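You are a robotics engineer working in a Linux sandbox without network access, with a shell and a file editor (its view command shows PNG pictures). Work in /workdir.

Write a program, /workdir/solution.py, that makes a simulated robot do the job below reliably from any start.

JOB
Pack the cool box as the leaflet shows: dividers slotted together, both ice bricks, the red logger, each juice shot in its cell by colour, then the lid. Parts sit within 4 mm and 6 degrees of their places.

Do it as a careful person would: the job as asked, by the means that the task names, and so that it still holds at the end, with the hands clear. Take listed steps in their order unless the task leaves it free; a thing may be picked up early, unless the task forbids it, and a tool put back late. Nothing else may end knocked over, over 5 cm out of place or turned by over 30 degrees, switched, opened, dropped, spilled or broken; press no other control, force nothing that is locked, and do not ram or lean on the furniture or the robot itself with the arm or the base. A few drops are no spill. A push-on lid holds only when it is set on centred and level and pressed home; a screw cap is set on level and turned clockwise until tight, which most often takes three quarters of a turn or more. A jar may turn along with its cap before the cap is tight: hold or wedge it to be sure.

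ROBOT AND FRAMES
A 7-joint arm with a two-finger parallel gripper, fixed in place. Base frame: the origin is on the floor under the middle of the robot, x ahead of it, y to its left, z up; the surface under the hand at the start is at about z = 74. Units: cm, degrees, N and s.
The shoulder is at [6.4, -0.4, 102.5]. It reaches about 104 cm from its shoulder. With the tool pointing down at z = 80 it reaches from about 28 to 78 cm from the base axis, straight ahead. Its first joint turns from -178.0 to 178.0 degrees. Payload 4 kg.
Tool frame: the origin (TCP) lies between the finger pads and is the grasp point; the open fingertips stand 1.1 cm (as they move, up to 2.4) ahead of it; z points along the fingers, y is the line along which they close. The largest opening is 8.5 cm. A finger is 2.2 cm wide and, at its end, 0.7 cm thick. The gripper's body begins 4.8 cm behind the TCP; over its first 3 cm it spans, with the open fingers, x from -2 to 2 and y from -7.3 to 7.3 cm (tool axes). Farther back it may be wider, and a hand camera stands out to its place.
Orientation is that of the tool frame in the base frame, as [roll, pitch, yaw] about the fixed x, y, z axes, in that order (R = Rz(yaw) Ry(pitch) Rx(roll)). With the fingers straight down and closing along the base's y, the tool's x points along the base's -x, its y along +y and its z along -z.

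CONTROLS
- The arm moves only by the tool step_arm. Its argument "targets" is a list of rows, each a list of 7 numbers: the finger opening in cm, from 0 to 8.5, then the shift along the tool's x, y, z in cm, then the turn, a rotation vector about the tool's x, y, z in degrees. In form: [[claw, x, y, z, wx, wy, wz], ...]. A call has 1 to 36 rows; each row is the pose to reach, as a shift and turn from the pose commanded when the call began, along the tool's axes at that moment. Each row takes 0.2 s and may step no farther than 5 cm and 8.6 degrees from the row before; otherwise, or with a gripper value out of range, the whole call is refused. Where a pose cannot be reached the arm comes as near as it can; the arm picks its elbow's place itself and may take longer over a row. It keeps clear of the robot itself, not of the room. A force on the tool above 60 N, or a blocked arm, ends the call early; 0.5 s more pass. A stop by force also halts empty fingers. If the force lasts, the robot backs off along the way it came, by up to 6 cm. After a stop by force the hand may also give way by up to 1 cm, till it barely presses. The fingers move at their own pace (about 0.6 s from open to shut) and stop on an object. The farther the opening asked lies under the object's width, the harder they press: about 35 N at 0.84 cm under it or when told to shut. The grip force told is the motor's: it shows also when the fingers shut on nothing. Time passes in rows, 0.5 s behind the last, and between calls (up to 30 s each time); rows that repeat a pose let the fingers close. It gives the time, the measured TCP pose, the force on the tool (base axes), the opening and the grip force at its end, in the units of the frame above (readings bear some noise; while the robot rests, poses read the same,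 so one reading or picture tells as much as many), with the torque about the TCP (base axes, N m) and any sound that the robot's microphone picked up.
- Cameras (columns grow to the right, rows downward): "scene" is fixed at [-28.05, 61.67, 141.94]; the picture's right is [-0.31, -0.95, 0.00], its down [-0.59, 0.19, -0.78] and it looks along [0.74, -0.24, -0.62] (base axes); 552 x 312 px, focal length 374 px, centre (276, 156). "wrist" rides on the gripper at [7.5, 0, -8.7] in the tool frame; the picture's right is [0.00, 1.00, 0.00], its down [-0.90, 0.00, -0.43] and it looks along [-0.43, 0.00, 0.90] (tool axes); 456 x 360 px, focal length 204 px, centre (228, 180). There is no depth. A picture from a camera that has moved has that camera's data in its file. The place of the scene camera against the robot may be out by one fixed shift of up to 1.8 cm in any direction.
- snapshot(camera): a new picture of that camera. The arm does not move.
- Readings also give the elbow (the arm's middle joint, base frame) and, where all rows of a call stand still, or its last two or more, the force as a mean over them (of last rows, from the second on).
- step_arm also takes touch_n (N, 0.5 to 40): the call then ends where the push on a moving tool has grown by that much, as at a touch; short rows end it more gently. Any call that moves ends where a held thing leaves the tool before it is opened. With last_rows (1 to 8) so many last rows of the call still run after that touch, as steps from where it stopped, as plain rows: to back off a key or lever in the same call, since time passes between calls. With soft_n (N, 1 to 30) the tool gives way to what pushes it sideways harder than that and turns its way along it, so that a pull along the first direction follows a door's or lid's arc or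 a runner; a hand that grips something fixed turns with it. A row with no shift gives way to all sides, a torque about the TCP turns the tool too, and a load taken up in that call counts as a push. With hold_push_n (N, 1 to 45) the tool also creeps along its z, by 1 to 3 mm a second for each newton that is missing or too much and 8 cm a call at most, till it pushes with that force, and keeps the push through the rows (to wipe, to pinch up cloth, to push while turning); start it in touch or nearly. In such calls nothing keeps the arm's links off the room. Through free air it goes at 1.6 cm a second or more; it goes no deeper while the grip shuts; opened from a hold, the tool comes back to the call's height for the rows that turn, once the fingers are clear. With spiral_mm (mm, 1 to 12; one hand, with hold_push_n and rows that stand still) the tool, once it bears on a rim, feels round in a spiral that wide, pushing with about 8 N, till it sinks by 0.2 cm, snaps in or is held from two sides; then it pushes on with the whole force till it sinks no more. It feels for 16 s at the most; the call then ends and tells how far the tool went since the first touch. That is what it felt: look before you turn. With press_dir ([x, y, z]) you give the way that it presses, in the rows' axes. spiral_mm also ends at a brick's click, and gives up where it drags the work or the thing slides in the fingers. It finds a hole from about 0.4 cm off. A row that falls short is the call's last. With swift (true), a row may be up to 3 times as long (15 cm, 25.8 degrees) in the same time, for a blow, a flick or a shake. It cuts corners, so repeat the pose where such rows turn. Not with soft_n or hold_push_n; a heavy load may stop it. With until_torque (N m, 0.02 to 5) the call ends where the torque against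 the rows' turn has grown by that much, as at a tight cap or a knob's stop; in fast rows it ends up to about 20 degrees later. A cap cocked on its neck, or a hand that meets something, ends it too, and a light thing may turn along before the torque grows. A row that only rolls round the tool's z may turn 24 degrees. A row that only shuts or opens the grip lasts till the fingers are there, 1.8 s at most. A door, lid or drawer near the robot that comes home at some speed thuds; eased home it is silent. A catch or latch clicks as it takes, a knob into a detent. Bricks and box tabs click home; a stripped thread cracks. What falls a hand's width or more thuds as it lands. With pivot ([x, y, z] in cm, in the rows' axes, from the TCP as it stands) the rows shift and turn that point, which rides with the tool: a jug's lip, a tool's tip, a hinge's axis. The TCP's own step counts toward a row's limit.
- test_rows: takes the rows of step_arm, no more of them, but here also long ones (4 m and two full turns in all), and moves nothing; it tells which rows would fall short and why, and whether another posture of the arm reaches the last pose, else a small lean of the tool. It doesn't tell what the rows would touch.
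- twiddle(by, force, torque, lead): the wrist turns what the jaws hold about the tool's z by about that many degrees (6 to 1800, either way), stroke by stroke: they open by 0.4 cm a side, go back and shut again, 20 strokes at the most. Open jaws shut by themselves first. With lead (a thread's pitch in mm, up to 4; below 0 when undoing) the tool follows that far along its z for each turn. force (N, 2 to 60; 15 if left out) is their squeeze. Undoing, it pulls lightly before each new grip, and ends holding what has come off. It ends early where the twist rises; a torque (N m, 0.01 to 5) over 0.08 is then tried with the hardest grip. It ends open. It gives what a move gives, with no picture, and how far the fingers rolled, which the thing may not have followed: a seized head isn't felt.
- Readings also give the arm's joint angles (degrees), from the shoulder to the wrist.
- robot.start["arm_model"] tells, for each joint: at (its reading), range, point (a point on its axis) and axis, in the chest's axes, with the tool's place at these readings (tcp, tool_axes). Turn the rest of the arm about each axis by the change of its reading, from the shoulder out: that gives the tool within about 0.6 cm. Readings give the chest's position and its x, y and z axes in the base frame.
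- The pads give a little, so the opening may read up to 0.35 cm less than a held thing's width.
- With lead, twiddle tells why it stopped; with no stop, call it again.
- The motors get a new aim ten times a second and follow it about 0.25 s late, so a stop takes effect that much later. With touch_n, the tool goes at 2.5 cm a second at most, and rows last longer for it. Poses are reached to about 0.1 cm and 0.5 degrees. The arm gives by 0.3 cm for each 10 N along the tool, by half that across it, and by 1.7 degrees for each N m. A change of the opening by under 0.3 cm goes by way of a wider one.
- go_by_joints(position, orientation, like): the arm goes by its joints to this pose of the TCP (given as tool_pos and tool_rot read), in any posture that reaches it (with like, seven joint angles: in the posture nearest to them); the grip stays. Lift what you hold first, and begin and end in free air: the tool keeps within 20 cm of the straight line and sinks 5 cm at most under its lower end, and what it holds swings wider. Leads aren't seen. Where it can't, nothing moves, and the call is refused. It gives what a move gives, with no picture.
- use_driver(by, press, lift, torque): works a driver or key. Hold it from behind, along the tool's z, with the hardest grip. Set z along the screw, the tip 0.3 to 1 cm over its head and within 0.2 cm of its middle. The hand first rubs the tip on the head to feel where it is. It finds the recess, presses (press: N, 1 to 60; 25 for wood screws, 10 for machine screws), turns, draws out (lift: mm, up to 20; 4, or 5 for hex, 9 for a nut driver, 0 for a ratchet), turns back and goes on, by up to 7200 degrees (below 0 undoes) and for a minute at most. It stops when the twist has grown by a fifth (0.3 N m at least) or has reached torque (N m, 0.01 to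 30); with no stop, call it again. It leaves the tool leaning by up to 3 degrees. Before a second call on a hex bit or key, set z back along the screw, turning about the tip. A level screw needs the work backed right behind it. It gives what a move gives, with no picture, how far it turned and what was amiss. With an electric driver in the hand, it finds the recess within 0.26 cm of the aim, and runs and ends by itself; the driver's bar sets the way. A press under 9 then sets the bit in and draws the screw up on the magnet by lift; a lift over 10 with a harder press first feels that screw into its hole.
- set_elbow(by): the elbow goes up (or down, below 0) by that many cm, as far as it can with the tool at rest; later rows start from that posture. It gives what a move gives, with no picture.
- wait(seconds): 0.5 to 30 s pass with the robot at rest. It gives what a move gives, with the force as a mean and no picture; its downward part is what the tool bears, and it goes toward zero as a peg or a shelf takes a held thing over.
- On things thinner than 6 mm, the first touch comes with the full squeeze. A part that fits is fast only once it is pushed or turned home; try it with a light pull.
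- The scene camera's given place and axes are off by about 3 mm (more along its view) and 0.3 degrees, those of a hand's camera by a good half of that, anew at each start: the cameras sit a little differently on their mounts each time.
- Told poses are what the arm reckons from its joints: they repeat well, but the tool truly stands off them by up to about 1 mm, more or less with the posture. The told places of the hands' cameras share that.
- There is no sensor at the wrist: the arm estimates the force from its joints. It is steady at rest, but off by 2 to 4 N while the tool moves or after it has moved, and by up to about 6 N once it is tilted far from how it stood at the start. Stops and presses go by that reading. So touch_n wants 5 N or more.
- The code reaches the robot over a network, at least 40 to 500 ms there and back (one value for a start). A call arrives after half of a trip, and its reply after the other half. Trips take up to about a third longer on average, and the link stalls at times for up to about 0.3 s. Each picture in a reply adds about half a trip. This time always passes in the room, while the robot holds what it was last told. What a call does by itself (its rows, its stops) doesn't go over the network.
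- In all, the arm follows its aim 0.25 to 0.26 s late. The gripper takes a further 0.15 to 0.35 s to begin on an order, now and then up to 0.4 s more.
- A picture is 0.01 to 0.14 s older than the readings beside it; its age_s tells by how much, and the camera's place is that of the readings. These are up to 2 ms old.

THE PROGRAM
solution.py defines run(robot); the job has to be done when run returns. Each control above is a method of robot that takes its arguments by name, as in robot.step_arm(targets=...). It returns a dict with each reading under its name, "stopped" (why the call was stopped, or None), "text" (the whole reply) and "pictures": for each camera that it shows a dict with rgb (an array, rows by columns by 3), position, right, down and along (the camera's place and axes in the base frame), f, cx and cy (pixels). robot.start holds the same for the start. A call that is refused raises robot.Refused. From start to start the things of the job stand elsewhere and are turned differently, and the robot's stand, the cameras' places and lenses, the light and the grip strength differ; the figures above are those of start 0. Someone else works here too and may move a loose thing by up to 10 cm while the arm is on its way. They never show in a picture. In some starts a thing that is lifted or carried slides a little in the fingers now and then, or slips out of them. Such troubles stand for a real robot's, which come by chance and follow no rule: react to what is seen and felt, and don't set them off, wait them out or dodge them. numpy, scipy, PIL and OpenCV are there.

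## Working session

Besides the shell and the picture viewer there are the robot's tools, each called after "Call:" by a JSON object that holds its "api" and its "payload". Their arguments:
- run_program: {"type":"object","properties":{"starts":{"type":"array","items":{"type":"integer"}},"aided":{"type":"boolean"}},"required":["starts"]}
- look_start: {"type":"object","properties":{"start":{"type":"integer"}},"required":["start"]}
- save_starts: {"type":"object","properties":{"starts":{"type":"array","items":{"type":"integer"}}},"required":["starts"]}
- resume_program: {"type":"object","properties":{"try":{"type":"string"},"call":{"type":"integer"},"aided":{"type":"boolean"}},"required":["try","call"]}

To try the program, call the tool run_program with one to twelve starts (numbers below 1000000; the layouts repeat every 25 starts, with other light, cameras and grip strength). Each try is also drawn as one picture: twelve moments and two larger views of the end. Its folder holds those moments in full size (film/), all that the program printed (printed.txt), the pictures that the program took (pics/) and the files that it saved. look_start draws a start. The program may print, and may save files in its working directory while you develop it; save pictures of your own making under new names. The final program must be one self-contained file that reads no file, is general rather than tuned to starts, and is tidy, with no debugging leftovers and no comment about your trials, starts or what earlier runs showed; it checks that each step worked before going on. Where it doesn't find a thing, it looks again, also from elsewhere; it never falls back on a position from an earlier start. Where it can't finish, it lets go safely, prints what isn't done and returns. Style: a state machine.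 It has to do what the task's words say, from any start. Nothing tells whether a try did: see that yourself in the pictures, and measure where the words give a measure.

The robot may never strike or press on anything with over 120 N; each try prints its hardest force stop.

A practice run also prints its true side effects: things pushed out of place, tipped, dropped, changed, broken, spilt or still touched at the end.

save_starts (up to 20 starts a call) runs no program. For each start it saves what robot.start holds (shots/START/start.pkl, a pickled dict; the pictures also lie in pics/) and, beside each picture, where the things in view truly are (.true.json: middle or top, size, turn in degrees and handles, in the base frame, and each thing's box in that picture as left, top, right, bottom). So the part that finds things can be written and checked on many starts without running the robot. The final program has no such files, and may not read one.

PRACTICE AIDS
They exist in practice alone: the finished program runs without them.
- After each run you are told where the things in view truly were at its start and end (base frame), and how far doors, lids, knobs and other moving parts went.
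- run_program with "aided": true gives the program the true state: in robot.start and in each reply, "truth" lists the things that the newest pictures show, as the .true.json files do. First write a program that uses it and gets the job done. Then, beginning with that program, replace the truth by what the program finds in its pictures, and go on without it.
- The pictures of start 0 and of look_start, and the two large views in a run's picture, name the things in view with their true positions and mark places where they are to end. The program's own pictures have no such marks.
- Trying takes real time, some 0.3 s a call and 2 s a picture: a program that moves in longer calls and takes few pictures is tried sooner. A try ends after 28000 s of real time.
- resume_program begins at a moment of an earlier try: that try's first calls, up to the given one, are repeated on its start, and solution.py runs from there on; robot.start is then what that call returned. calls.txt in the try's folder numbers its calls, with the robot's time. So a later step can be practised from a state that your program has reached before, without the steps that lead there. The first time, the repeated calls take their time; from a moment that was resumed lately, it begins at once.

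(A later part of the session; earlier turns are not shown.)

```bash
cd /workdir; cat src/a_geom.py src/b_arm.py src/c_parts.py
```

```text
"""Packs the cool box as the leaflet shows. Units are cm, degrees and N; poses are 4 x 4 matrices."""
import enum
import functools
import itertools
import math
from dataclasses import dataclass

import cv2
import numpy as np
from scipy.spatial.transform import Rotation

# ------------------------------------------------------------------ geometry

UP = np.array([0.0, 0.0, 1.0])


def shift(x=0.0, y=0.0, z=0.0):
    pose = np.eye(4)
    pose[:3, 3] = x, y, z
    return pose


def turn(x=0.0, y=0.0, z=0.0):
    """The pose that turns by a rotation vector."""
    pose = np.eye(4)
    pose[:3, :3] = cv2.Rodrigues(np.radians([x, y, z], dtype=float))[0]
    return pose


def upright(x, y, z, yaw=0.0):
    return shift(x, y, z) @ turn(z=yaw)


def inverse(pose):
    return np.linalg.inv(pose)


def apply(pose, points):
    return np.asarray(points, float) @ pose[:3, :3].T + pose[:3, 3]


def turn_about(point, vector):
    return shift(*point) @ turn(*vector) @ shift(*-np.asarray(point))


def rotation_vector(pose):
    return Rotation.from_matrix(pose[:3, :3]).as_rotvec(degrees=True)


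def wrap(angle, period=360.0):
    return (angle + period / 2) % period - period / 2


def heading(vector):
    return math.degrees(math.atan2(vector[1], vector[0]))


def yaw_of(pose):
    return heading(pose[:2, 0])


def gap(a, b):
    """The distance and the angle between two poses."""
    return np.linalg.norm(a[:3, 3] - b[:3, 3]), np.linalg.norm(rotation_vector(inverse(a) @ b))


def blend(a, b, part):
    step = inverse(a) @ b
    return a @ shift(*step[:3, 3] * part) @ turn(*rotation_vector(step) * part)


def unit(vectors):
    return vectors / (np.linalg.norm(vectors, axis=-1, keepdims=True) + 1e-12)


DOWN = turn(x=180.0)


def tool_down(position, yaw, tilt=0.0):
    """A tool pose with the fingers down, the camera toward yaw, and the fingers tilted toward the camera's side."""
    return upright(*position, yaw) @ DOWN @ turn(y=tilt)


# ------------------------------------------------------------------ the arm

UPPER_ARM, FOREARM, WRIST_LENGTH = 42.08, 31.43, 30.95
REACH = 72.6
OPEN = 8.5


def tip_ahead(opening):
    """How far the fingertips stand ahead of the TCP."""
    return math.sqrt(5.715 ** 2 - (opening / 2 - 0.49) ** 2) - 3.25


def pads(opening):
    """The point between the pads about which a held thing turns, in the tool frame."""
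    return np.array([0.0, 0.0, tip_ahead(opening) - 0.7])


def swing_and_yaw(pose):
    """Splits a tool's orientation into a level rotation vector after a turn about the vertical."""
    axis = np.cross(-UP, pose[:3, 2])
    swing = unit(axis) * math.degrees(math.atan2(np.linalg.norm(axis), -pose[2, 2]))
    return swing, yaw_of(turn(*-swing) @ pose)


class Arm:
    """Moves the tool along paths of absolute poses and keeps the latest readings."""

    def __init__(self, robot):
        self.robot = robot
        model = robot.start["arm_model"]
        chest = np.array(robot.start["chest position"])
        self.shoulder = chest + [*model["point"][0][:2], model["point"][1][2]]
        self.read(robot.start)
        self.aim = self.pose.copy()
        self.opening = min(OPEN, self.width)

    def read(self, reply):
        self.pose = shift(*reply["tool_pos"])
        self.pose[:3, :3] = Rotation.from_euler("xyz", reply["tool_rot"], degrees=True).as_matrix()
        self.width, self.squeeze = reply["grip_width"], reply["finger_force"]
        self.force = np.array(reply["force"])
        self.joints = np.array(reply["joint angles"])
        self.stopped = reply["stopped"]

    def wrist(self, pose):
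        """The wrist's centre, seen from the shoulder."""
        return pose[:3, 3] - WRIST_LENGTH * pose[:3, 2] - self.shoulder

    def stretch(self, pose):
        return np.linalg.norm(self.wrist(pose))

    def roll(self, pose):
        """About where the last joint stands in this pose."""
        return wrap(swing_and_yaw(pose)[1] - heading(self.wrist(pose)))

    def posture(self, pose):
        """The joint angles that give this pose with the elbow up."""
        wrist = self.wrist(pose)
        elbow = math.acos(np.clip((wrist @ wrist - UPPER_ARM ** 2 - FOREARM ** 2) / (2 * UPPER_ARM * FOREARM), -1, 1))
        shoulder = (math.atan2(np.linalg.norm(wrist[:2]), wrist[2])
                    - math.atan2(FOREARM * math.sin(elbow), UPPER_ARM + FOREARM * math.cos(elbow)))
        forearm = turn(z=heading(wrist)) @ turn(y=math.degrees(shoulder + elbow))
        hand = (inverse(forearm) @ pose @ turn(z=180.0))[:3, :3]
        return np.array([heading(wrist), math.degrees(shoulder), 0.0, math.degrees(elbow), -heading(hand[:, 2]),
                         math.degrees(math.acos(np.clip(hand[2, 2], -1, 1))), -heading([-hand[2, 0], hand[2, 1]])])

    def lean(self, pose, pivot=None, reach=REACH):
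        """The pose, leant about the pivot as little as brings it within reach."""
        pivot = pose[:3, 3] if pivot is None else pivot
        for _ in range(8):
            wrist = self.wrist(pose)
            excess = np.linalg.norm(wrist) - reach
            if excess < 0.005:
                break
            axis = np.cross(unit(wrist), wrist + self.shoulder - pivot)
            axis[2] = 0.0
            pose = turn_about(pivot, unit(axis) * min(10.0, math.degrees(excess / np.linalg.norm(axis)))) @ pose
        return pose

    def line(self, start, end, step=4.0, angle=7.5):
        """Poses from start to end that ease in and out, keep away from the robot, and keep the last joint from its stop."""
        (swing0, yaw0), (swing1, yaw1) = swing_and_yaw(start), swing_and_yaw(end)
        sweep = wrap(heading(self.wrist(end)) - heading(self.wrist(start))) + self.roll(end) - self.roll(start)
        if abs(wrap(yaw1 - yaw0)) < 30.0:
            sweep = wrap(yaw1 - yaw0)
        spin = math.hypot(sweep, np.linalg.norm(swing1 - swing0))
        count = max(1, math.ceil(max(gap(start, end)[0] / step, spin / angle)))
        speeds = np.r_[0.5, np.ones(count - 1), 0.5]
        berth = min(42.0, *(np.linalg.norm((pose[:3, 3] - self.shoulder)[:2]) - 1.0 for pose in (start, end)))
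        poses = []
        for part in np.cumsum(speeds) / speeds.sum():
            position = start[:3, 3] + part * (end[:3, 3] - start[:3, 3])
            outward = (position - self.shoulder) * [1.0, 1.0, 0.0]
            position += unit(outward) * max(0.0, berth - np.linalg.norm(outward))
            swing = swing0 + part * (swing1 - swing0)
            poses.append(shift(*position) @ turn(*swing) @ turn(z=yaw0 + part * sweep) @ DOWN)
        return poses

    def follow(self, poses, opening=None, **options):
        """Sends the poses as rows. Returns whether the arm went all the way."""
        self.opening = float(np.clip(self.opening if opening is None else opening, 0.0, OPEN))
        queue = []
        for a, b in zip([self.aim, *poses], poses):
            distance, angle = gap(a, b)
            count = math.ceil(max(distance / 4.8, angle / 8.3, 1.0))
            queue += [blend(a, b, k / count) for k in range(1, count + 1)]
        while queue:
            path = [self.aim]
            while queue and len(path) <= 36 and gap(self.aim, queue[0])[1] < 150.0:
                path.append(queue.pop(0))
            steps = [inverse(self.aim) @ pose for pose in path[1:]]
            rows = [[self.opening, *step[:3, 3].tolist(), *rotation_vector(step).tolist()] for step in steps]
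            self.read(self.robot.step_arm(targets=rows, **options))
            if self.stopped:
                self.aim = self.nearest(path) if "row's line" in self.stopped else self.pose.copy()
                return False
            distance, angle = gap(path[-1], self.pose)
            if max(distance, angle / 3.0) > 1.0 + 0.15 * np.linalg.norm(self.force):
                self.aim = self.pose.copy()
                return False
            # The rows count from the commanded pose, which is never told: long free moves keep its reckoning true.
            self.aim = blend(path[-1], self.pose, 0.25 if not options and gap(path[0], path[-1])[0] > 5.0 else 0.0)
        return True

    def nearest(self, path):
        """The pose on the path that is nearest to the tool."""
        poses = [blend(a, b, part) for a, b in zip(path, path[1:]) for part in np.linspace(0, 1, 6)]
        return min(poses, key=lambda pose: np.dot(gap(pose, self.pose), [1.0, 0.1]))

    def way(self, start, end, step=4.0):
        return [self.lean(pose) for pose in self.line(start, end, step)]

    def move(self, pose, opening=None, step=4.0, **options):
        return self.follow(self.way(self.aim, pose, step), opening, **options)

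    def cramped(self):
        return self.joints[1] < -10.0 or abs(self.joints[2]) > 55.0 or abs(self.joints[4]) > 80.0 or self.joints[5] < 5.0

    def unwind(self, pose):
        """Goes to a pose in free air by the joints, ending with the elbow up."""
        angles = Rotation.from_matrix(pose[:3, :3]).as_euler("xyz", degrees=True)
        try:
            self.read(self.robot.go_by_joints(position=pose[:3, 3].tolist(), orientation=angles.tolist(),
                                              like=self.posture(pose).tolist()))
        except self.robot.Refused:
            return False
        arrived = not self.stopped and gap(pose, self.pose)[0] < 0.5
        self.aim = pose.copy() if arrived else self.pose.copy()
        return arrived

    def grip(self, opening):
        return self.follow([self.aim], opening)

    def press(self, force):
        """From a touch, pushes straight down with about this force for a moment. Returns the pose under that load."""
        start = self.aim
        for depth in np.arange(0.4, 3.0, 0.4):
            if not self.follow([shift(z=-depth) @ start] * 3) or self.force[2] > force:
                break
        loaded = self.pose
        self.follow([start])
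        return loaded


# ------------------------------------------------------------------ the hand's shape

CAMERA_AT = np.array([7.5, 0.0, -8.65])
CAMERA_TILT = 25.5

# Edges of one open finger and of the palm as the camera sees them (tool frame), the dark side on the right.
HAND_EDGES = np.array([
    [0.748, -4.200, 1.055, -0.392, -4.197, 1.053], [-0.861, -4.168, 0.643, -0.861, -4.158, -2.342],
    [1.097, -4.862, 0.883, 1.086, -4.250, 0.877], [0.980, -5.376, -2.134, 0.863, -5.434, 0.010],
    [2.255, -2.796, -5.006, 2.489, -1.844, -6.140], [1.800, -6.718, -4.582, 1.472, -6.987, -3.756],
    [1.718, -5.751, -4.026, 1.642, -5.261, -3.765], [2.318, -1.082, -5.502, 2.278, -0.514, -5.496],
    [2.285, -1.809, -6.043, 2.222, -1.409, -5.699], [2.428, -3.027, -6.333, 2.246, -3.690, -5.600],
    [2.194, -0.335, -5.518, 2.196, -0.017, -5.599]]).reshape(-1, 2, 3)


def prism(half_width, corners):
    """The corners of a solid that has this (y, z) section."""
    return np.array([(x, y, z) for x in (-half_width, half_width) for y, z in corners])


def hand_solids(opening):
    """The hand as convex solids in the tool frame."""
    y, z = opening / 2, tip_ahead(opening)
    swing = math.acos((y + 0.74) / 5.715) - 0.62
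    knuckle = 3.06 + 3.18 * math.cos(swing - 0.13), -8.35 + 3.18 * math.sin(swing - 0.13)
    finger = [prism(1.1, [(y, z), (y + 0.75, z), (y + 0.95, z - 2.0), (y + 0.95, z - 3.75), (y, z - 3.75)]),
              prism(1.35, [(y + 0.1, z - 3.75), (y + 0.9, z - 2.6), (y + 1.5, z - 3.7), (y + 2.9, z - 4.6),
                           (y + 3.1, z - 5.2), (y + 2.6, z - 5.7), (y + 0.2, z - 4.9)]),
              prism(1.95, [(y + 0.2, z - 4.1), (y + 0.8, z - 3.8), (y + 1.4, z - 4.4), (2.2, -7.8), (0.7, -7.4)]),
              prism(1.35, [(y + 3.1, z - 5.0), (y + 2.0, z - 5.2), (knuckle[0] + 0.55, knuckle[1]),
                           (knuckle[0], knuckle[1] - 0.6), (3.0, -8.9), (3.0, -7.6)])]
    palm = prism(3.1, [(1.3, -6.1), (-1.3, -6.1), (3.9, -7.4), (-3.9, -7.4), (4.2, -14.0), (-4.2, -14.0)])
    return finger + [solid * [1, -1, 1] for solid in finger] + [palm]


@functools.lru_cache(maxsize=None)
def hand_points(opening):
    """Points all over the edges of the hand, its mount and its camera."""
    mount = prism(5.2, [(-3.0, -8.0), (3.0, -8.0), (-3.0, -15.0), (3.0, -15.0)])
    camera = prism(1.6, [(-4.6, 0.6), (4.6, 0.6), (-4.6, -2.6), (4.6, -2.6)]) + CAMERA_AT
    points = np.concatenate([np.linspace(a, b, 2 + int(np.linalg.norm(a - b) / 0.7))
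                             for solid in [*hand_solids(opening), mount, camera] for a, b in itertools.combinations(solid, 2)])
    outer = np.lexsort([-np.linalg.norm(points[:, :2], axis=1)])
    return points[outer][np.unique(np.round(points[outer] / 0.7), axis=0, return_index=True)[1]]


# ------------------------------------------------------------------ the things

TABLE = 74.0
FLOOR, RIM = 1.6, 11.4               # heights of the box over the table
RIBS = 2.2                           # and of the rack in which the dividers stand
INNER = 10.085, 6.985                # half the length and width of the box's inside
WALLS = np.array([10.9, 7.8, 0.0])   # how far the middles of its walls are from its own
MIDDLE, PITCH = 1.3, 4.35            # where the middle of the dividers is along the box, and how far apart they are


@dataclass(frozen=True)
class Colour:
    """A colour by its ranges of hue and saturation, and the mix of r, g and b in which it stands out."""
    name: str
    hue: tuple
    saturation: tuple
    mix: tuple


WHITE = Colour("white", (-360, 360), (-1.0, 0.14), (-0.5, 0.0, 1.5))
CARD = Colour("brown", (15, 45), (0.30, 0.68), (1.5, 0.2, -1.9))
BLUE = Colour("blue", (192, 230), (0.35, 2.0), (-1.0, 0.0, 1.2))
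RED = Colour("red", (-15, 14), (0.45, 2.0), (1.4, -1.3, 0.0))
ORANGE = Colour("orange", (20, 46), (0.62, 2.0), (1.1, 0.0, -1.0))
GREEN = Colour("green", (85, 145), (0.32, 2.0), (-1.0, 2.2, -1.0))
PURPLE = Colour("purple", (275, 330), (0.28, 2.0), (1.3, -2.4, 1.3))


@dataclass(frozen=True)
class Slab:
    """A block with rounded edges, or a cylinder. With sign -1 it stands for a hollow."""
    half_length: float
    half_width: float
    radius: float = 0.0
    top: float = 0.0
    depth: float = 0.0
    x: float = 0.0
    y: float = 0.0
    sign: float = 1.0

    def distance(self, x, y):
        """The signed distance of points from the outline."""
        dx, dy = np.abs(x - self.x) - self.half_length + self.radius, np.abs(y - self.y) - self.half_width + self.radius
        return np.hypot(np.maximum(dx, 0), np.maximum(dy, 0)) + np.minimum(np.maximum(dx, dy), 0) - self.radius

    def corners(self):
        bevel = min(self.radius, self.depth / 2) if self.radius < self.half_length else 0.0
        arc = np.linspace(0, math.pi / 2, 4 + int(3 * self.radius) if self.radius else 1)
        points = [(self.x + sx * (self.half_length - self.radius + r * math.cos(a)),
                   self.y + sy * (self.half_width - self.radius + r * math.sin(a)), z)
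                  for b in np.linspace(0, math.pi / 2, 4) for r in [self.radius - bevel * (1 - math.cos(b))]
                  for z in (self.top - bevel * (1 - math.sin(b)), self.top - self.depth + bevel * (1 - math.sin(b)))
                  for sx in (-1, 1) for sy in (-1, 1) for a in arc]
        return np.unique(np.round(points, 4), axis=0)


def cylinder(radius, top=0.0, depth=0.0):
    return Slab(radius, radius, radius, top, depth)


@dataclass(frozen=True)
class Cone:
    """An outline that widens downward from one circle to another."""
    top_radius: float
    radius: float
    depth: float
    sign: float = 1.0

    @property
    def corners(self):
        return np.concatenate([cylinder(self.top_radius).corners, cylinder(self.radius, -self.depth).corners])


@dataclass(frozen=True, eq=False)
class Kind:
    """A kind of thing. Its frame lies in the middle of its top, with x along its length."""
    name: str
    colour: Colour
    size: tuple
    foot: tuple        # how far over the table it stands, and by how much that varies
    faces: tuple       # its level upper faces, by which it is searched for
    contours: tuple    # the slabs whose outlines show sharply
    solids: tuple      # its bulk
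    held: tuple = ()   # further outlines that show when it is in the fingers
    gaps: tuple = ()   # points without its colour, which tell its top from its bottom when it lies
    double: "Kind" = None   # a kind that can be mistaken for it

    @property
    def height(self):
        return self.size[2]

    @property
    def round(self):
        return self.size[0] == self.size[1]

    @property
    def card(self):
        return self.colour is CARD

    def corners(self):
        return np.concatenate([slab.corners for slab in self.solids])

    def lying(self):
        """The kind as which it is searched for when it has fallen over."""
        length, width, height = self.size
        face = Slab(length / 2, height / 2, 0.2)
        return Kind(self.name, self.colour, (length, height, 0.2 * width), (1.5, 1.2), (face,), (face,), (face,))

    @property
    def laid(self):
        """Its pose in the frame that it has when it lies: in its middle, with y toward its top and z up."""
        return shift(y=self.height / 2) @ turn(x=-90.0)


def divider(name, length, tabs, slots, double=None):
    tops = tuple(Slab(half, 0.15, x=x) for x, half in tabs)
    beyond = tuple(Slab(1.0, 0.15, x=side * (length / 2 + 1.3), sign=-1) for side in (-1, 1))
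    sheet = Slab(length / 2, 0.15, depth=6.2)
    return Kind(name, CARD, (length, 0.3, 6.2), (0.8, 0.03), tops + beyond, tops, (sheet,), (sheet,), slots, double)


def lattice(xs, y, zs):
    return tuple((x, y, z) for x in xs for z in zs)


def juice_shot(colour):
    return Kind(f"{colour.name} juice shot", colour, (3.8, 3.8, 8.5), (0.2, 0.1), (cylinder(1.35),), (Cone(1.33, 1.89, 3.4),),
                (cylinder(1.36, 0.0, 2.0), cylinder(1.9, -2.0, 6.5)), gaps=lattice((-1.7, 1.7), 0.0, (-0.4, -1.0)))


OPENING = Slab(*INNER, sign=-1)
BRICK_BODY, BRICK_CAP = Slab(8.39, 1.0, 0.58, -1.5, 7.3), cylinder(0.85, 0.0, 1.5)
LOGGER_BODY = Slab(1.67, 0.78, 0.34, depth=8.2)

BOX = Kind("cool box", WHITE, (23.4, 17.2, RIM), (0.0, 0.0), (Slab(11.45, 8.4, 0.3), OPENING), (OPENING,),
           (*(Slab(0.8, 8.6, depth=RIM, x=x) for x in (-10.9, 10.9)), *(Slab(11.7, 0.8, depth=RIM, y=y) for y in (-7.8, 7.8)),
            Slab(0.3, 7.0, top=7.5 - RIM, depth=7.5, x=-7.8)))
LID = Kind("lid", WHITE, (23.4, 17.2, 4.3), (0.0, 0.05), (Slab(11.55, 8.45, 0.3, -2.0),), (Slab(11.67, 8.56, 0.45, -2.0, 0.6),),
           (Slab(11.7, 8.6, 0.3, -2.0, 1.5), Slab(4.5, 1.2, depth=2.0)))
SHORT_CARD = divider("short divider", 8.5, ((0.0, 4.25),), lattice((0.0,), 0.0, (-4.0, -5.0, -5.8)))
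LONG_CARD = divider("long divider", 17.4, ((-6.815, 1.885), (-2.175, 1.6), (2.175, 1.6), (6.815, 1.885)),
                    lattice((-PITCH, 0.0, PITCH), 0.0, (-0.4, -1.2, -2.2)), SHORT_CARD)
BRICK = Kind("ice brick", BLUE, (16.8, 2.0, 8.8), (0.4, 0.15), (Slab(8.25, 0.95, 0.5, -1.8),), (BRICK_BODY,), (BRICK_BODY, BRICK_CAP))
LOGGER = Kind("logger", RED, (3.4, 1.6, 8.2), (0.3, 0.4), (Slab(1.65, 0.75, 0.25),), (LOGGER_BODY,), (LOGGER_BODY,),
              gaps=lattice((-0.8, 0.8), -0.8, (-1.2, -2.2)))
SHOTS = {colour: juice_shot(colour) for colour in (ORANGE, GREEN, PURPLE)}


@dataclass(eq=False)
class Thing:
    kind: Kind
    pose: np.ndarray
    score: float = 0.0

    @property
    def place(self):
        return self.pose[:3, 3]

    @property
    def middle(self):
        return apply(self.pose, [0.0, 0.0, -self.kind.height / 2])

    @property
    def lies(self):
        return self.pose[2, 2] < 0.7

    @property
    def propped(self):
        """Whether it lies with one edge on the table and the other well up."""
        return abs(self.pose[2, 2]) > 0.31 and self.middle[2] < TABLE + RIBS

    def distance(self, points):
        """The signed distance of points from the thing."""
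        x, y, z = np.moveaxis(apply(inverse(self.pose), points), -1, 0)
        distances = []
        for slab in self.kind.solids:
            level, above = slab.distance(x, y), z - slab.top
            distances.append(np.hypot(np.maximum(level, 0), np.maximum(above, 0)) + np.minimum(np.maximum(level, above), 0))
        return np.min(distances, axis=0)

    def overlaps(self, other):
        """Whether the two would stand in each other."""
        def intrudes(a, b):
            length, width, _ = a.kind.size
            x, y, _ = apply(inverse(b.pose) @ a.pose, np.linspace([-1, 0, 0], [1, 0, 0], 15) * (length - width) / 2).T
            footprint = Slab(b.kind.size[0] / 2, b.kind.size[1] / 2, b.kind.size[0] / 2 * b.kind.round)
            return footprint.distance(x, y).min() < max(0.6, width / 2 - 1.3)
        return intrudes(self, other) or intrudes(other, self)
```

```bash
cd /workdir; cat src/d_view.py src/e_fit.py src/f_plan.py
```

```text
# ------------------------------------------------------------------ pictures

def blur(image, sigma):
    return cv2.GaussianBlur(image, (0, 0), sigma)


def between(values, limits, softness):
    return np.clip(0.5 + np.minimum(values - limits[0], limits[1] - values) / softness, 0.0, 1.0)


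def sample(image, pixels, method=cv2.INTER_LINEAR):
    flat = pixels.reshape(len(pixels), -1, 2).astype(np.float32)
    return cv2.remap(image, flat, None, method).reshape(pixels.shape[:-1] + image.shape[2:])


class Lens:
    """What has been learnt about the wrist camera."""

    def __init__(self):
        self.error = np.eye(4)                # how it truly sits
        self.white = np.ones(3, np.float32)   # the colour in which it shows white
        self.rim = OPENING                    # where it shows the inner edge of the box's rim in this light

    def balance(self, views):
        pixels = np.concatenate([blur(view.rgb, 1.5)[::3, ::3].reshape(-1, 3) for view in views])
        pixels = pixels[pixels.max(axis=1) < 250]
        brightest = pixels[pixels.min(axis=1) >= np.percentile(pixels.min(axis=1), 97)].mean(axis=0)
        self.white = brightest / brightest.mean()


class View:
    """A picture of the wrist camera, with the tool's pose and opening at that time."""

    def __init__(self, lens, picture, tool, opening):
        self.lens, self.tool, self.opening = lens, tool, min(opening, OPEN)
        self.rgb = picture["rgb"].astype(np.float32)
        self.told = shift(*picture["position"])
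        self.told[:3, :3] = Rotation.from_matrix(np.array([picture[axis] for axis in ("right", "down", "along")]).T).as_matrix()
        self.matrix = np.array([[picture["f"], 0, picture["cx"] - 0.5], [0, picture["f"], picture["cy"] - 0.5], [0, 0, 1]])
        self.clear = np.zeros(self.rgb.shape[:2], np.float32)
        self.clear[2:-2, 2:-2] = 1.0
        for solid in hand_solids(self.opening):
            self.hide(apply(tool, solid))

    @property
    def pose(self):
        return self.told @ self.lens.error

    def project(self, points, pose=None):
        seen = apply(inverse(self.pose if pose is None else pose), points) @ self.matrix.T
        return seen[..., :2] / np.maximum(seen[..., 2:], 0.5)

    def hide(self, corners, margin=2):
        """Marks what lies behind a convex solid as unseen."""
        hull = cv2.convexHull(np.round(self.project(corners)).astype(np.int32))
        cv2.fillConvexPoly(self.clear, hull, 0.0)
        cv2.polylines(self.clear, [hull], True, 0.0, 2 * margin)

    def sees(self, points):
        return sample(self.clear, self.project(points)) > 0.99

    def balanced(self):
        image = self.rgb / self.lens.white
        return image / max(60.0, np.percentile(image[::4, ::4].max(axis=2), 97))

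    def channel(self, colour):
        """The picture in which things of this colour are brightest."""
        return self.balanced() @ np.float32(colour.mix)

    def likeness(self, colour):
        """From 0 to 1, how well each pixel has this colour."""
        hue, saturation, value = cv2.split(cv2.cvtColor(blur(self.balanced(), 0.7), cv2.COLOR_RGB2HSV))
        middle = sum(colour.hue) / 2
        bright = between(value, (0.65, 9), 0.3) if colour is WHITE else between(value, (0.12, 9), 0.1)
        return between(middle + wrap(hue - middle), colour.hue, 8) * between(saturation, colour.saturation, 0.1) * bright

    def on_plane(self, image, corner, cell, count):
        """The image laid on a level square grid that starts at the corner."""
        back = inverse(self.pose)
        mapping = self.matrix @ np.c_[back[:3, :2] * cell, apply(back, corner)]
        flat = cv2.warpPerspective(image, mapping, (count, count), flags=cv2.INTER_LINEAR | cv2.WARP_INVERSE_MAP)
        steps = np.arange(count, dtype=np.float32)
        return flat * (mapping[2, 0] * steps + mapping[2, 1] * steps[:, None] + mapping[2, 2] > 1.0)


# ------------------------------------------------------------------ searching

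def evidence(views, colour, corner, cell, count):
    """Two maps of a level plane: where the views agree on outlines of this colour, and on the colour itself."""
    slope_x, slope_y, tint, seen = np.zeros((4, count, count), np.float32)
    for view in views:
        clear = view.on_plane(cv2.erode(view.clear, np.ones((3, 3))), corner, cell, count) > 0.99
        flat = blur(view.on_plane(view.channel(colour), corner, cell, count), 0.7)
        down, across = np.gradient(flat)
        weight = clear / (np.hypot(down, across) + 0.02)
        slope_x += across * weight
        slope_y += down * weight
        tint += view.on_plane(view.likeness(colour), corner, cell, count) * clear
        seen += clear
    share = 1 / np.maximum(seen, 1.0 if len(views) == 1 else 1.5)
    outline = -np.gradient(slope_x * share, axis=1) - np.gradient(slope_y * share, axis=0)
    return outline, tint * share


def search(views, kind, centre, span, cell, yaws=(0.0, 180.0), rise=0.0, most=1, avoid=()):
    """The best matches of a kind's upper faces within a square, best first. rise: how far over its usual height it is."""
    top = TABLE + kind.foot[0] + kind.height + rise
    size = math.hypot(*kind.size[:2]) / 2
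    margin = int(max(abs(face.x) + math.hypot(face.half_length, face.half_width) for face in kind.faces) / cell) + 3
    half = int(span / cell) + margin
    corner = np.array([centre[0] - half * cell, centre[1] - half * cell, top + kind.faces[0].top])
    outline, tint = evidence(views, kind.colour, corner, cell, 2 * half + 1)
    rows, columns = np.nonzero(blur(tint, 1.0) > 0.2)
    if not len(rows):
        return []
    first = np.maximum([rows.min() - margin, columns.min() - margin], 0)
    window = slice(first[0], rows.max() + margin + 1), slice(first[1], columns.max() + margin + 1)
    step = min(6.0, math.degrees(1.5 * cell / size))
    x, y = np.meshgrid(*[np.arange(-margin, margin + 1) * cell] * 2)
    best, best_yaw = np.zeros((2, *outline[window].shape), np.float32)
    for yaw in [0.0] if kind.round else np.arange(*yaws, step):
        c, s = math.cos(math.radians(yaw)), math.sin(math.radians(yaw))
        shape = sum(face.sign * np.clip(0.5 - face.distance(c * x + s * y, c * y - s * x) / cell, 0, 1) for face in kind.faces)
        area = np.maximum(shape, 0)
        edges = cv2.filter2D(outline[window], -1, shape / np.hypot(*np.gradient(area)).sum(), borderType=cv2.BORDER_CONSTANT)
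        filled = cv2.filter2D(tint[window], -1, area / area.sum(), borderType=cv2.BORDER_CONSTANT)
        score = edges * np.minimum(1.0, filled / 0.7)
        best_yaw[score > best] = yaw
        best = np.maximum(best, score)
    rows, columns = np.nonzero((best > 0.05) & (best == cv2.dilate(best, np.ones((5, 5)))))
    doubles = search(views, kind.double, centre, span, cell, yaws, rise, most=5) if kind.double else []
    found = []
    for k in np.argsort(-best[rows, columns])[:400]:
        place = corner[:2] + cell * (first[::-1] + [columns[k], rows[k]])
        thing = Thing(kind, upright(*place, top, best_yaw[rows[k], columns[k]]), float(best[rows[k], columns[k]]))
        rivals = [*found, *avoid, *(double for double in doubles if double.score > thing.score + 0.05)]
        if np.abs(place - centre[:2]).max() <= span and not any(map(thing.overlaps, rivals)):
            found.append(thing)
        if len(found) == most:
            break
    return found


# ------------------------------------------------------------------ fitting outlines

def small_move(numbers):
    return shift(*numbers[:3]) @ turn(*numbers[3:6])


def solve(residuals, start, spreads, noise, scale):
    """Robust least squares; each number is drawn toward zero according to its spread."""
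    numbers, spreads = np.array(start, float), np.array(spreads, float)
    for _ in range(4):
        errors = residuals(numbers)
        slopes = np.array([residuals(numbers + 1e-4 * step) - errors for step in np.eye(len(numbers))]).T / 1e-4
        weights = 1 / (1 + (errors / scale) ** 2) / noise ** 2
        numbers -= np.linalg.solve(slopes.T @ (slopes * weights[:, None]) + np.diag(spreads ** -2),
                                   slopes.T @ (errors * weights) + numbers / spreads ** 2)
    return numbers


def contour_points(view, slab, pose):
    """Points along a slab's outline in its own frame, and the normals in the picture toward its brighter side."""
    pixels = view.project(apply(pose, slab.corners))
    order = cv2.convexHull(pixels.astype(np.float32), returnPoints=False).ravel()
    points, normals = [], []
    for a, b in zip(order, np.roll(order, -1)):
        run = pixels[b] - pixels[a]
        count = int(min(np.linalg.norm(run) / 3.0 + 0.7, 120))
        parts = (np.arange(count)[:, None] + 0.5) / max(count, 1)
        points.append(slab.corners[a] + parts * (slab.corners[b] - slab.corners[a]))
        normals.append(np.tile(unit(run[::-1] * [-1, 1]) * slab.sign, (count, 1)))
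    return np.concatenate(points), np.concatenate(normals)


def find_edges(image, pixels, normals, reach, least=0.04):
    """Where, along each normal, the image rises most steeply, and whether it clearly does."""
    steps = np.arange(-reach - 1.0, reach + 1.01, 0.25)
    aside = normals[:, None, None, ::-1] * [-1, 1] * np.array([-1.0, 0.0, 1.0])[:, None]
    spots = pixels[:, None, None] + normals[:, None, None] * steps[:, None, None] + aside
    profile = sample(image, spots, cv2.INTER_CUBIC).mean(axis=2)
    rise, steps = profile[:, 6:] - profile[:, :-6], steps[3:-3]
    peak = np.zeros(rise.shape, bool)
    peak[:, 1:-1] = (rise[:, 1:-1] >= rise[:, :-2]) & (rise[:, 1:-1] > rise[:, 2:]) & (rise[:, 1:-1] > least)
    k = np.clip(np.argmax(peak * rise * (1 - 0.4 * (steps / (reach + 1)) ** 2), axis=1), 1, len(steps) - 2)
    before, at, after = (rise[np.arange(len(k)), k + d] for d in (-1, 0, 1))
    offset = steps[k] + np.clip(0.125 * (before - after) / (before - 2 * at + after - 1e-9), -0.25, 0.25)
    return pixels + normals * offset[:, None], peak.any(axis=1)


class Matches:
    """Points of a model with the edges that a picture shows near them."""

    def __init__(self, view, image, points, normals, pose, reach, masked=True):
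        pixels = view.project(apply(pose, points))
        edges, good = find_edges(image, pixels, normals, reach)
        clear = view.sees(apply(pose, points)) if masked else np.ones(len(points), bool)
        good &= clear & (sample(view.clear, edges) > 0.99 if masked else True)
        self.view, self.sought = view, int(clear.sum())
        self.points, self.normals, self.edges = points[good], normals[good], edges[good]

    def errors(self, pose, camera=None):
        return ((self.view.project(apply(pose, self.points), camera) - self.edges) * self.normals).sum(axis=1)


def match_contours(view, image, contours, pose, reach):
    points, normals = map(np.concatenate, zip(*(contour_points(view, slab, pose) for slab in contours)))
    return Matches(view, image, points, normals, pose, reach)


def fit(views, thing, spreads, frame=None, reaches=(4.0, 2.5, 1.5, 1.5), contours=None):
    """The thing, moved till its outlines lie on the edges in the pictures; its score is the share that do.

    spreads: how far it may shift along, and turn about, the axes of the frame (its own if none is given).
    """
    frame = thing.pose if frame is None else frame
    within = inverse(frame) @ thing.pose
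    images = [blur(view.channel(thing.kind.colour), 0.6) for view in views]
    numbers = np.zeros(6)

    def errors(numbers):
        return np.concatenate([match.errors(frame @ small_move(numbers) @ within) for match in matches])

    for reach in reaches:
        matches = [match_contours(view, image, contours or thing.kind.contours, frame @ small_move(numbers) @ within, reach)
                   for view, image in zip(views, images)]
        count = sum(len(match.points) for match in matches)
        numbers = solve(errors, numbers, np.maximum(spreads, 1e-4), 0.25 * math.sqrt(1 + count / 20), max(0.4, reach / 3))
    share = (np.abs(errors(numbers)) < 0.8).sum() / max(12, sum(match.sought for match in matches))
    return Thing(thing.kind, frame @ small_move(numbers) @ within, share)


def fit_box(views, box):
    return fit(views, box, [0.5, 0.5, 0, 0, 0, 2.0], reaches=(7.0, 4.0, 2.5, 1.5, 1.5), contours=[views[0].lens.rim])


def calibrate(lens, views, box=None):
    """Finds how the camera truly sits from where it shows the open fingers and the box, and how high it shows the rim."""
    edges = np.concatenate([HAND_EDGES, (HAND_EDGES * [1, -1, 1])[:, ::-1]])
    points = np.linspace(edges[:, 0], edges[:, 1], 7, axis=1).reshape(-1, 3)
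    runs = np.repeat(edges[:, 1] - edges[:, 0], 7, axis=0)
    dark = [np.minimum(blur(view.rgb.max(axis=2), 0.6), 255) / 255 for view in views]
    white = [blur(view.channel(WHITE), 0.6) for view in views]
    numbers = np.r_[lens.error[:3, 3], rotation_vector(lens.error), 0, 0, 0, 0]

    def placed(numbers):
        return box.pose @ upright(*numbers[6:])

    def errors(numbers):
        error = small_move(numbers)
        return np.concatenate([match.errors(match.view.tool, match.view.told @ error) for match in fingers]
                              + [match.errors(placed(numbers), match.view.told @ error) for match in rims])

    for reach in (3.0, 2.0, 1.5, 1.5) if box else (14.0, 8.0, 4.0, 3.0, 2.0):
        fingers, rims = [], []
        for view, image in zip(views, dark):
            run = view.project(apply(view.tool, points + 0.01 * runs)) - view.project(apply(view.tool, points))
            match = Matches(view, image, points, unit(run[:, ::-1] * [1, -1]), view.tool, reach, masked=False)
            inside = sample(image, match.edges - 2.5 * match.normals) < 0.35 if len(match.edges) else []
            match.points, match.normals, match.edges = match.points[inside], match.normals[inside], match.edges[inside]
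            fingers.append(match)
        if box:
            rims = [match_contours(view, image, BOX.contours, placed(numbers), reach) for view, image in zip(views, white)]
        numbers = solve(errors, numbers, [0.1, 0.1, 0.2, 0.2, 0.2, 0.2, 1.0, 1.0, 0.5, 3.0], 2.0, max(0.3, reach / 4))
        lens.error = small_move(numbers)
    lens.rim = Slab(*INNER, top=numbers[8], sign=-1)


def find_askew(views, kind, centre, rises, avoid):
    """A thing near a place that stands, else one that leans or lies, or None. rises: the heights at which to seek it."""
    def guesses(shape):
        return [thing.pose for rise in rises for thing in search(views, shape, centre, 11.0, 0.2, rise=rise, avoid=avoid)]

    def fitted(pose, tilt=20.0):
        return fit(views, Thing(kind, pose), [1.0, 1.0, 1.0, tilt, tilt, 0.0 if kind.round else 20.0],
                   pose @ shift(z=-kind.height / 2), (10.0, 7.0, 5.0, 3.5, 2.5, 1.5, 1.5), kind.solids)

    def filled(thing):
        points = apply(thing.pose, [kind.gaps])
        return sum(sample(blur(view.channel(kind.colour), 0.6), view.project(points)).mean() for view in views)

    def rank(thing):
        return thing.score + 0.1 * (thing.pose[2, 2] > 0.9999) - thing.lies

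    standing = [fitted(pose, tilt) for pose in guesses(kind) for tilt in (0.0, 20.0)]
    lying = [min((fitted(pose @ turn(z=yaw) @ kind.laid) for yaw in (0.0, 180.0)), key=filled)
             for pose in (guesses(kind.lying) if kind.gaps else [])]
    things = [thing for thing in standing if not thing.lies] + [thing for thing in lying if thing.pose[2, 1] < -0.7]
    return max((thing for thing in things if thing.score > (0.34 if kind.round else 0.58)), key=rank, default=None)


# ------------------------------------------------------------------ the packing list

@dataclass(frozen=True, eq=False)
class Step:
    """One part of the job: how the thing is held, and the way into its place. Places are in the box's frame."""
    kind: Kind
    place: np.ndarray
    width: float       # of the thing between the fingers
    opening: float     # with which the fingers come down on it
    loose: float       # and with which they let go
    grasps: list       # (cost, pose of the tool in the thing's frame)
    route: tuple       # (x, y, z) of the thing from its place, from over the rim down
    gate: float        # the height of the narrowest passage, about which the thing may lean
    nudges: tuple      # (x, y, yaw) by which it is tried again where it catches
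    play: tuple        # how far it may shift and turn in the fingers
    doubt: float = 0.0            # a smaller slide in the fingers can't be told from the picture's own error
    seated: float = 1.0           # from this height over its place it settles by itself
    limits: tuple = (0.35, 0.45)  # how far beside, and how far over, its place it may be seen


def grasps(width, depth, yaws, tilts, offsets=((0.0, 0.0),), best_tilt=0.0):
    return [(0.04 * abs(tilt - best_tilt) + 0.1 * math.hypot(x, y),
             shift(x, y, -depth) @ tool_down([0, 0, 0], yaw, tilt) @ shift(z=-tip_ahead(width)))
            for x, y in offsets for yaw in yaws for tilt in tilts]


def on_floor(kind, x, y, yaw=0.0):
    return upright(x, y, FLOOR + kind.height - RIM, yaw)


def around(x, y, yaw):
    """Small offsets to all sides, the least first."""
    ring = [offset for sign in (1, -1) for offset in ((sign * x, 0, 0), (0, sign * y, 0), (0, 0, sign * yaw)) if any(offset)]
    return ((0, 0, 0), (0, 0, 0), *ring, *(tuple(2 * value for value in offset) for offset in ring))


def packing_list():
    over = RIM - FLOOR + 2.0
    steps = [Step(LONG_CARD, on_floor(LONG_CARD, MIDDLE, 0.0), 0.3, 2.0, 1.2,
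                  grasps(0.3, 2.2, (0, 180), range(0, 26, 5), best_tilt=10),
                  ((-0.6, 0, over), (-0.6, 0, 8.6), (0.15, 0, 7.4), (0.1, 0, 4.8), (0.1, 0, 0)), 4.0, around(0, 0.12, 0.7),
                  (0.2, 0.04, 0.7, 0.3, 0.0, 0.3))]
    # A short divider first comes down astride the long one, which centres it, and then slides along into the slot.
    for x in (MIDDLE, MIDDLE + PITCH, MIDDLE - PITCH):
        steps.append(Step(SHORT_CARD, on_floor(SHORT_CARD, x, 0.0, 90.0), 0.3, 2.0, 1.2,
                          grasps(0.3, 1.8, (0, 180), range(0, 16, 5), ((2.2, 0), (-2.2, 0))),
                          ((-0.9, 0, over), (-0.9, 0, 7.0), (-0.9, 0, 5.0), (0, 0, 3.9), (0, 0, 0)), 5.9,
                          around(0.2, 0.2, 0), (0.0, 0.03, 0.0, 0.2, 0.0, 0.2), seated=2.3))
    for side in (1, -1):
        inward = -0.3 * side
        steps.append(Step(BRICK, on_floor(BRICK, MIDDLE, 5.88 * side), 1.7, 3.4, 3.6,
                          grasps(1.7, 1.2, (90, -90), range(-5, 21, 5), ((0, -0.35 * side),)),
                          ((0, inward, over), (0, inward, 8.0), (0, inward / 2, 6.5), (0, 0, 2.8), (0, 0, 0)), 5.0,
                          around(0.25, 0.15, 1.0), (0.1, 0.04, 0.5, 0.4, 2.0, 3.0), limits=(0.3, 0.45)))
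    steps.append(Step(LOGGER, on_floor(LOGGER, -9.1, 0.0, 90.0), 3.4, 4.8, 4.2,
                      grasps(3.4, 1.5, (90, -90), range(-10, 21, 5), ((0, -0.6),)),
                      ((0.5, 0, over), (0.5, 0, 8.0), (0, 0, 6.7), (0, 0, 0)), 5.9, around(0.15, 0.2, 0),
                      (0.1, 0.04, 0.5, 0.4, 1.0, 0.4), doubt=0.65))
    rows = {2.25: (PURPLE, ORANGE, ORANGE, PURPLE), -2.25: (ORANGE, GREEN, GREEN, ORANGE)}
    for y, colours in rows.items():
        for x, colour in zip((-6.6, -PITCH / 2, PITCH / 2, 6.6), colours):
            across = [(cost + 0.5, pose) for cost, pose in grasps(2.72, 1.7, (0, 180), range(0, 26, 5), best_tilt=10)]
            along = grasps(2.72, 1.7, (90, -90), range(0, 26, 5), best_tilt=10) if abs(x) < PITCH else []
            steps.append(Step(SHOTS[colour], on_floor(SHOTS[colour], MIDDLE + x, y), 2.72, 4.4, 3.4, across + along,
                              ((-0.03 * x, 0, over), (-0.03 * x, 0, 9.0), (0, 0, 7.0), (0, 0, 0)), 6.2, around(0.15, 0.15, 0),
                              (0.04, 0.03, 0.5, 0.3, 0.5, 0.0), doubt=0.65, limits=(0.34, 0.8)))
    steps.append(Step(LID, shift(z=3.55), 2.4, 4.4, 3.8,
                      grasps(2.4, 1.5, (0, 180), range(0, 46, 5), ((0, 0), (1.5, 0), (-1.5, 0), (3, 0), (-3, 0)), best_tilt=10),
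                      ((0, 13.0, 3.5), (0, 0, 3.5), (0, 0, 1.6), (0, 0, 0)), 0.0, around(0.2, 0.2, 1.0),
                      (0.3, 0.1, 0.3, 1.0, 3.0, 0.5), seated=0.27, limits=(0.35, 0.27)))
    return steps


def strain(arm, pose):
    """How badly a pose of the tool suits the arm."""
    twist, bend, roll = np.abs(arm.posture(pose)[4:])
    roll = max(roll, abs(arm.roll(pose)))
    return (max(0.0, arm.stretch(pose) - REACH + 0.3) + np.interp(roll, (0, 130, 160, 180), (0.0, 0.3, 5.0, 40.0))
            + max(0.0, 25.0 - bend) + 0.05 * max(0.0, twist - 90.0))


def crowding(pose, opening, things, room):
    """By how much the hand comes nearer to the things than it should."""
    points = apply(pose, hand_points(opening))
    near = [thing for thing in things if np.linalg.norm(thing.place - pose[:3, 3]) < 30.0]
    return max(0.0, room - min((thing.distance(points).min() for thing in near), default=room))


def choose_grasp(arm, step, thing, opening, box, others, failed=()):
    """The cost, the turn of the thing's frame and the grasp that suit the arm best at both ends and leave the hand room.

    failed: poses of the tool that came to nothing; the like of them is shunned.
    """
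    place = box.pose @ step.place
    options = []
    for cost, grasp in step.grasps:
        cost += strain(arm, place @ grasp) + 0.3 * strain(arm, place @ shift(z=step.route[0][2]) @ grasp)
        cost += 20.0 * crowding(place @ grasp, step.loose, [box], 0.3)
        for yaw in range(0, 360, 15 if thing.kind.round else 180):
            pick = thing.pose @ turn(z=yaw) @ grasp
            options.append((cost + strain(arm, pick) + 0.3 * strain(arm, shift(z=8.0) @ pick), yaw, grasp))
    best = (math.inf,)
    for cost, yaw, grasp in sorted(options, key=lambda option: option[0]):
        if cost >= best[0]:
            break
        pick = thing.pose @ turn(z=yaw) @ grasp
        cost += 10.0 * crowding(pick, opening, [box, *others], 0.6)
        cost += sum(3.0 * max(0.0, 1.0 - np.dot(gap(pick, pose), [0.3, 0.05])) for pose in failed)
        best = min(best, (cost, yaw, grasp), key=lambda option: option[0])
    return best


# ------------------------------------------------------------------ righting what has fallen over

WIDE = 4.4    # the opening with which the fingers go round the edge of a divider that lies on the rim
LEVER = 6.0   # and with which they tip a propped divider level


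def handiest(arm, frame, options, opening, others):
    """Of some grasps in a frame, the tool's pose that suits the arm best and leaves the hand room."""
    costs = [cost + strain(arm, frame @ grasp) + 10.0 * crowding(frame @ grasp, opening, others, 0.6) for cost, grasp in options]
    return frame @ options[np.argmin(costs)][1]


def choose_lever(arm, thing, others):
    """The tool's pose with one fingertip holding a propped divider level on the rib, and the shove that brings it onto the rack."""
    slope = thing.pose[:3, 2] * np.sign(thing.pose[2, 2])
    x, y, _ = thing.middle + slope * thing.kind.height / 2
    fingertip = upright(x, y, TABLE + RIBS + thing.kind.size[1], heading(slope)) @ shift(x=-1.1)
    frame = fingertip @ turn(y=-11.0) @ shift(x=-LEVER / 2)
    shove = fingertip[:3, 0] * (RIBS / slope[2] - 0.4) + 0.2 * UP
    return handiest(arm, frame, grasps(LEVER, 0.0, (90, -90), (0,)), LEVER, others), shove


def choose_hold(arm, thing, others, attempt):
    """The width that the fingers take of a fallen thing, and the tool's pose on it."""
    kind = thing.kind
    frame = thing.pose @ inverse(kind.laid)
    if kind.card:
        # The fingers are held more level than the card, so that the lower one gets down beside its edge.
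        slant = -math.asin(frame[2, 1]) * (0.5, 0.75, 0.25)[attempt // 3 % 3]
        width = kind.height * math.cos(slant) + kind.size[1] * abs(math.sin(slant))
        frame = frame @ turn(x=math.degrees(slant))
        along = (attempt % 3 - 1) * (kind.size[0] / 2 - 1.8)
        options = grasps(width, 0.55 + kind.height / 2 * abs(math.sin(slant)), (0, 180), (0,), ((along, 0.0),))
    else:
        # They come slanting from its top, so that they can turn it upright.
        width = kind.size[0]
        options = [(cost + 0.5 * (side < 0), grasp) for side in (1, -1) for cost, grasp
                   in grasps(width, 0.7, (90 * side,), range(0, -46 * side, -15 * side), ((0.0, -0.5),), -45 * side)]
    return width, handiest(arm, frame, options, width + 1.1, others)


def tipped(thing):
    """A thing on the box's rim as the fingers will get it: one that lies is tipped up over the rim's inner edge."""
    return Thing(thing.kind, thing.pose @ turn_about([0.0, 0.15, -thing.kind.height / 2 - 0.8], [20.0 * thing.lies, 0.0, 0.0]))


def choose_rest(arm, step, grasp, box, others):
    """Where on the box's rim to put a fallen thing: a divider flat with its top outward, anything else upright."""
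    def cost(rest):
        return (3.0 * strain(arm, rest @ grasp) + 10.0 * crowding(rest @ grasp, 6.0, [box, *others], 0.6)
                + choose_grasp(arm, step, tipped(Thing(kind, rest)), WIDE, box, others)[0])

    kind = step.kind
    if kind.round:
        rests = [upright(x * (INNER[0] + 0.35), y * (INNER[1] + 0.35), kind.height, yaw)
                 for x in (-1, 1) for y in (-1, 1) for yaw in range(0, 360, 45)]
    else:
        ways = [shift(z=0.15) @ kind.laid] if kind.card else [upright(0.0, 0.0, kind.height, yaw) for yaw in (0.0, 180.0)]
        rests = [turn(z=90.0 * side) @ shift(y=WALLS[1 - side % 2]) @ way for side in range(4) for way in ways]
    return min((box.pose @ rest for rest in rests), key=cost)
```

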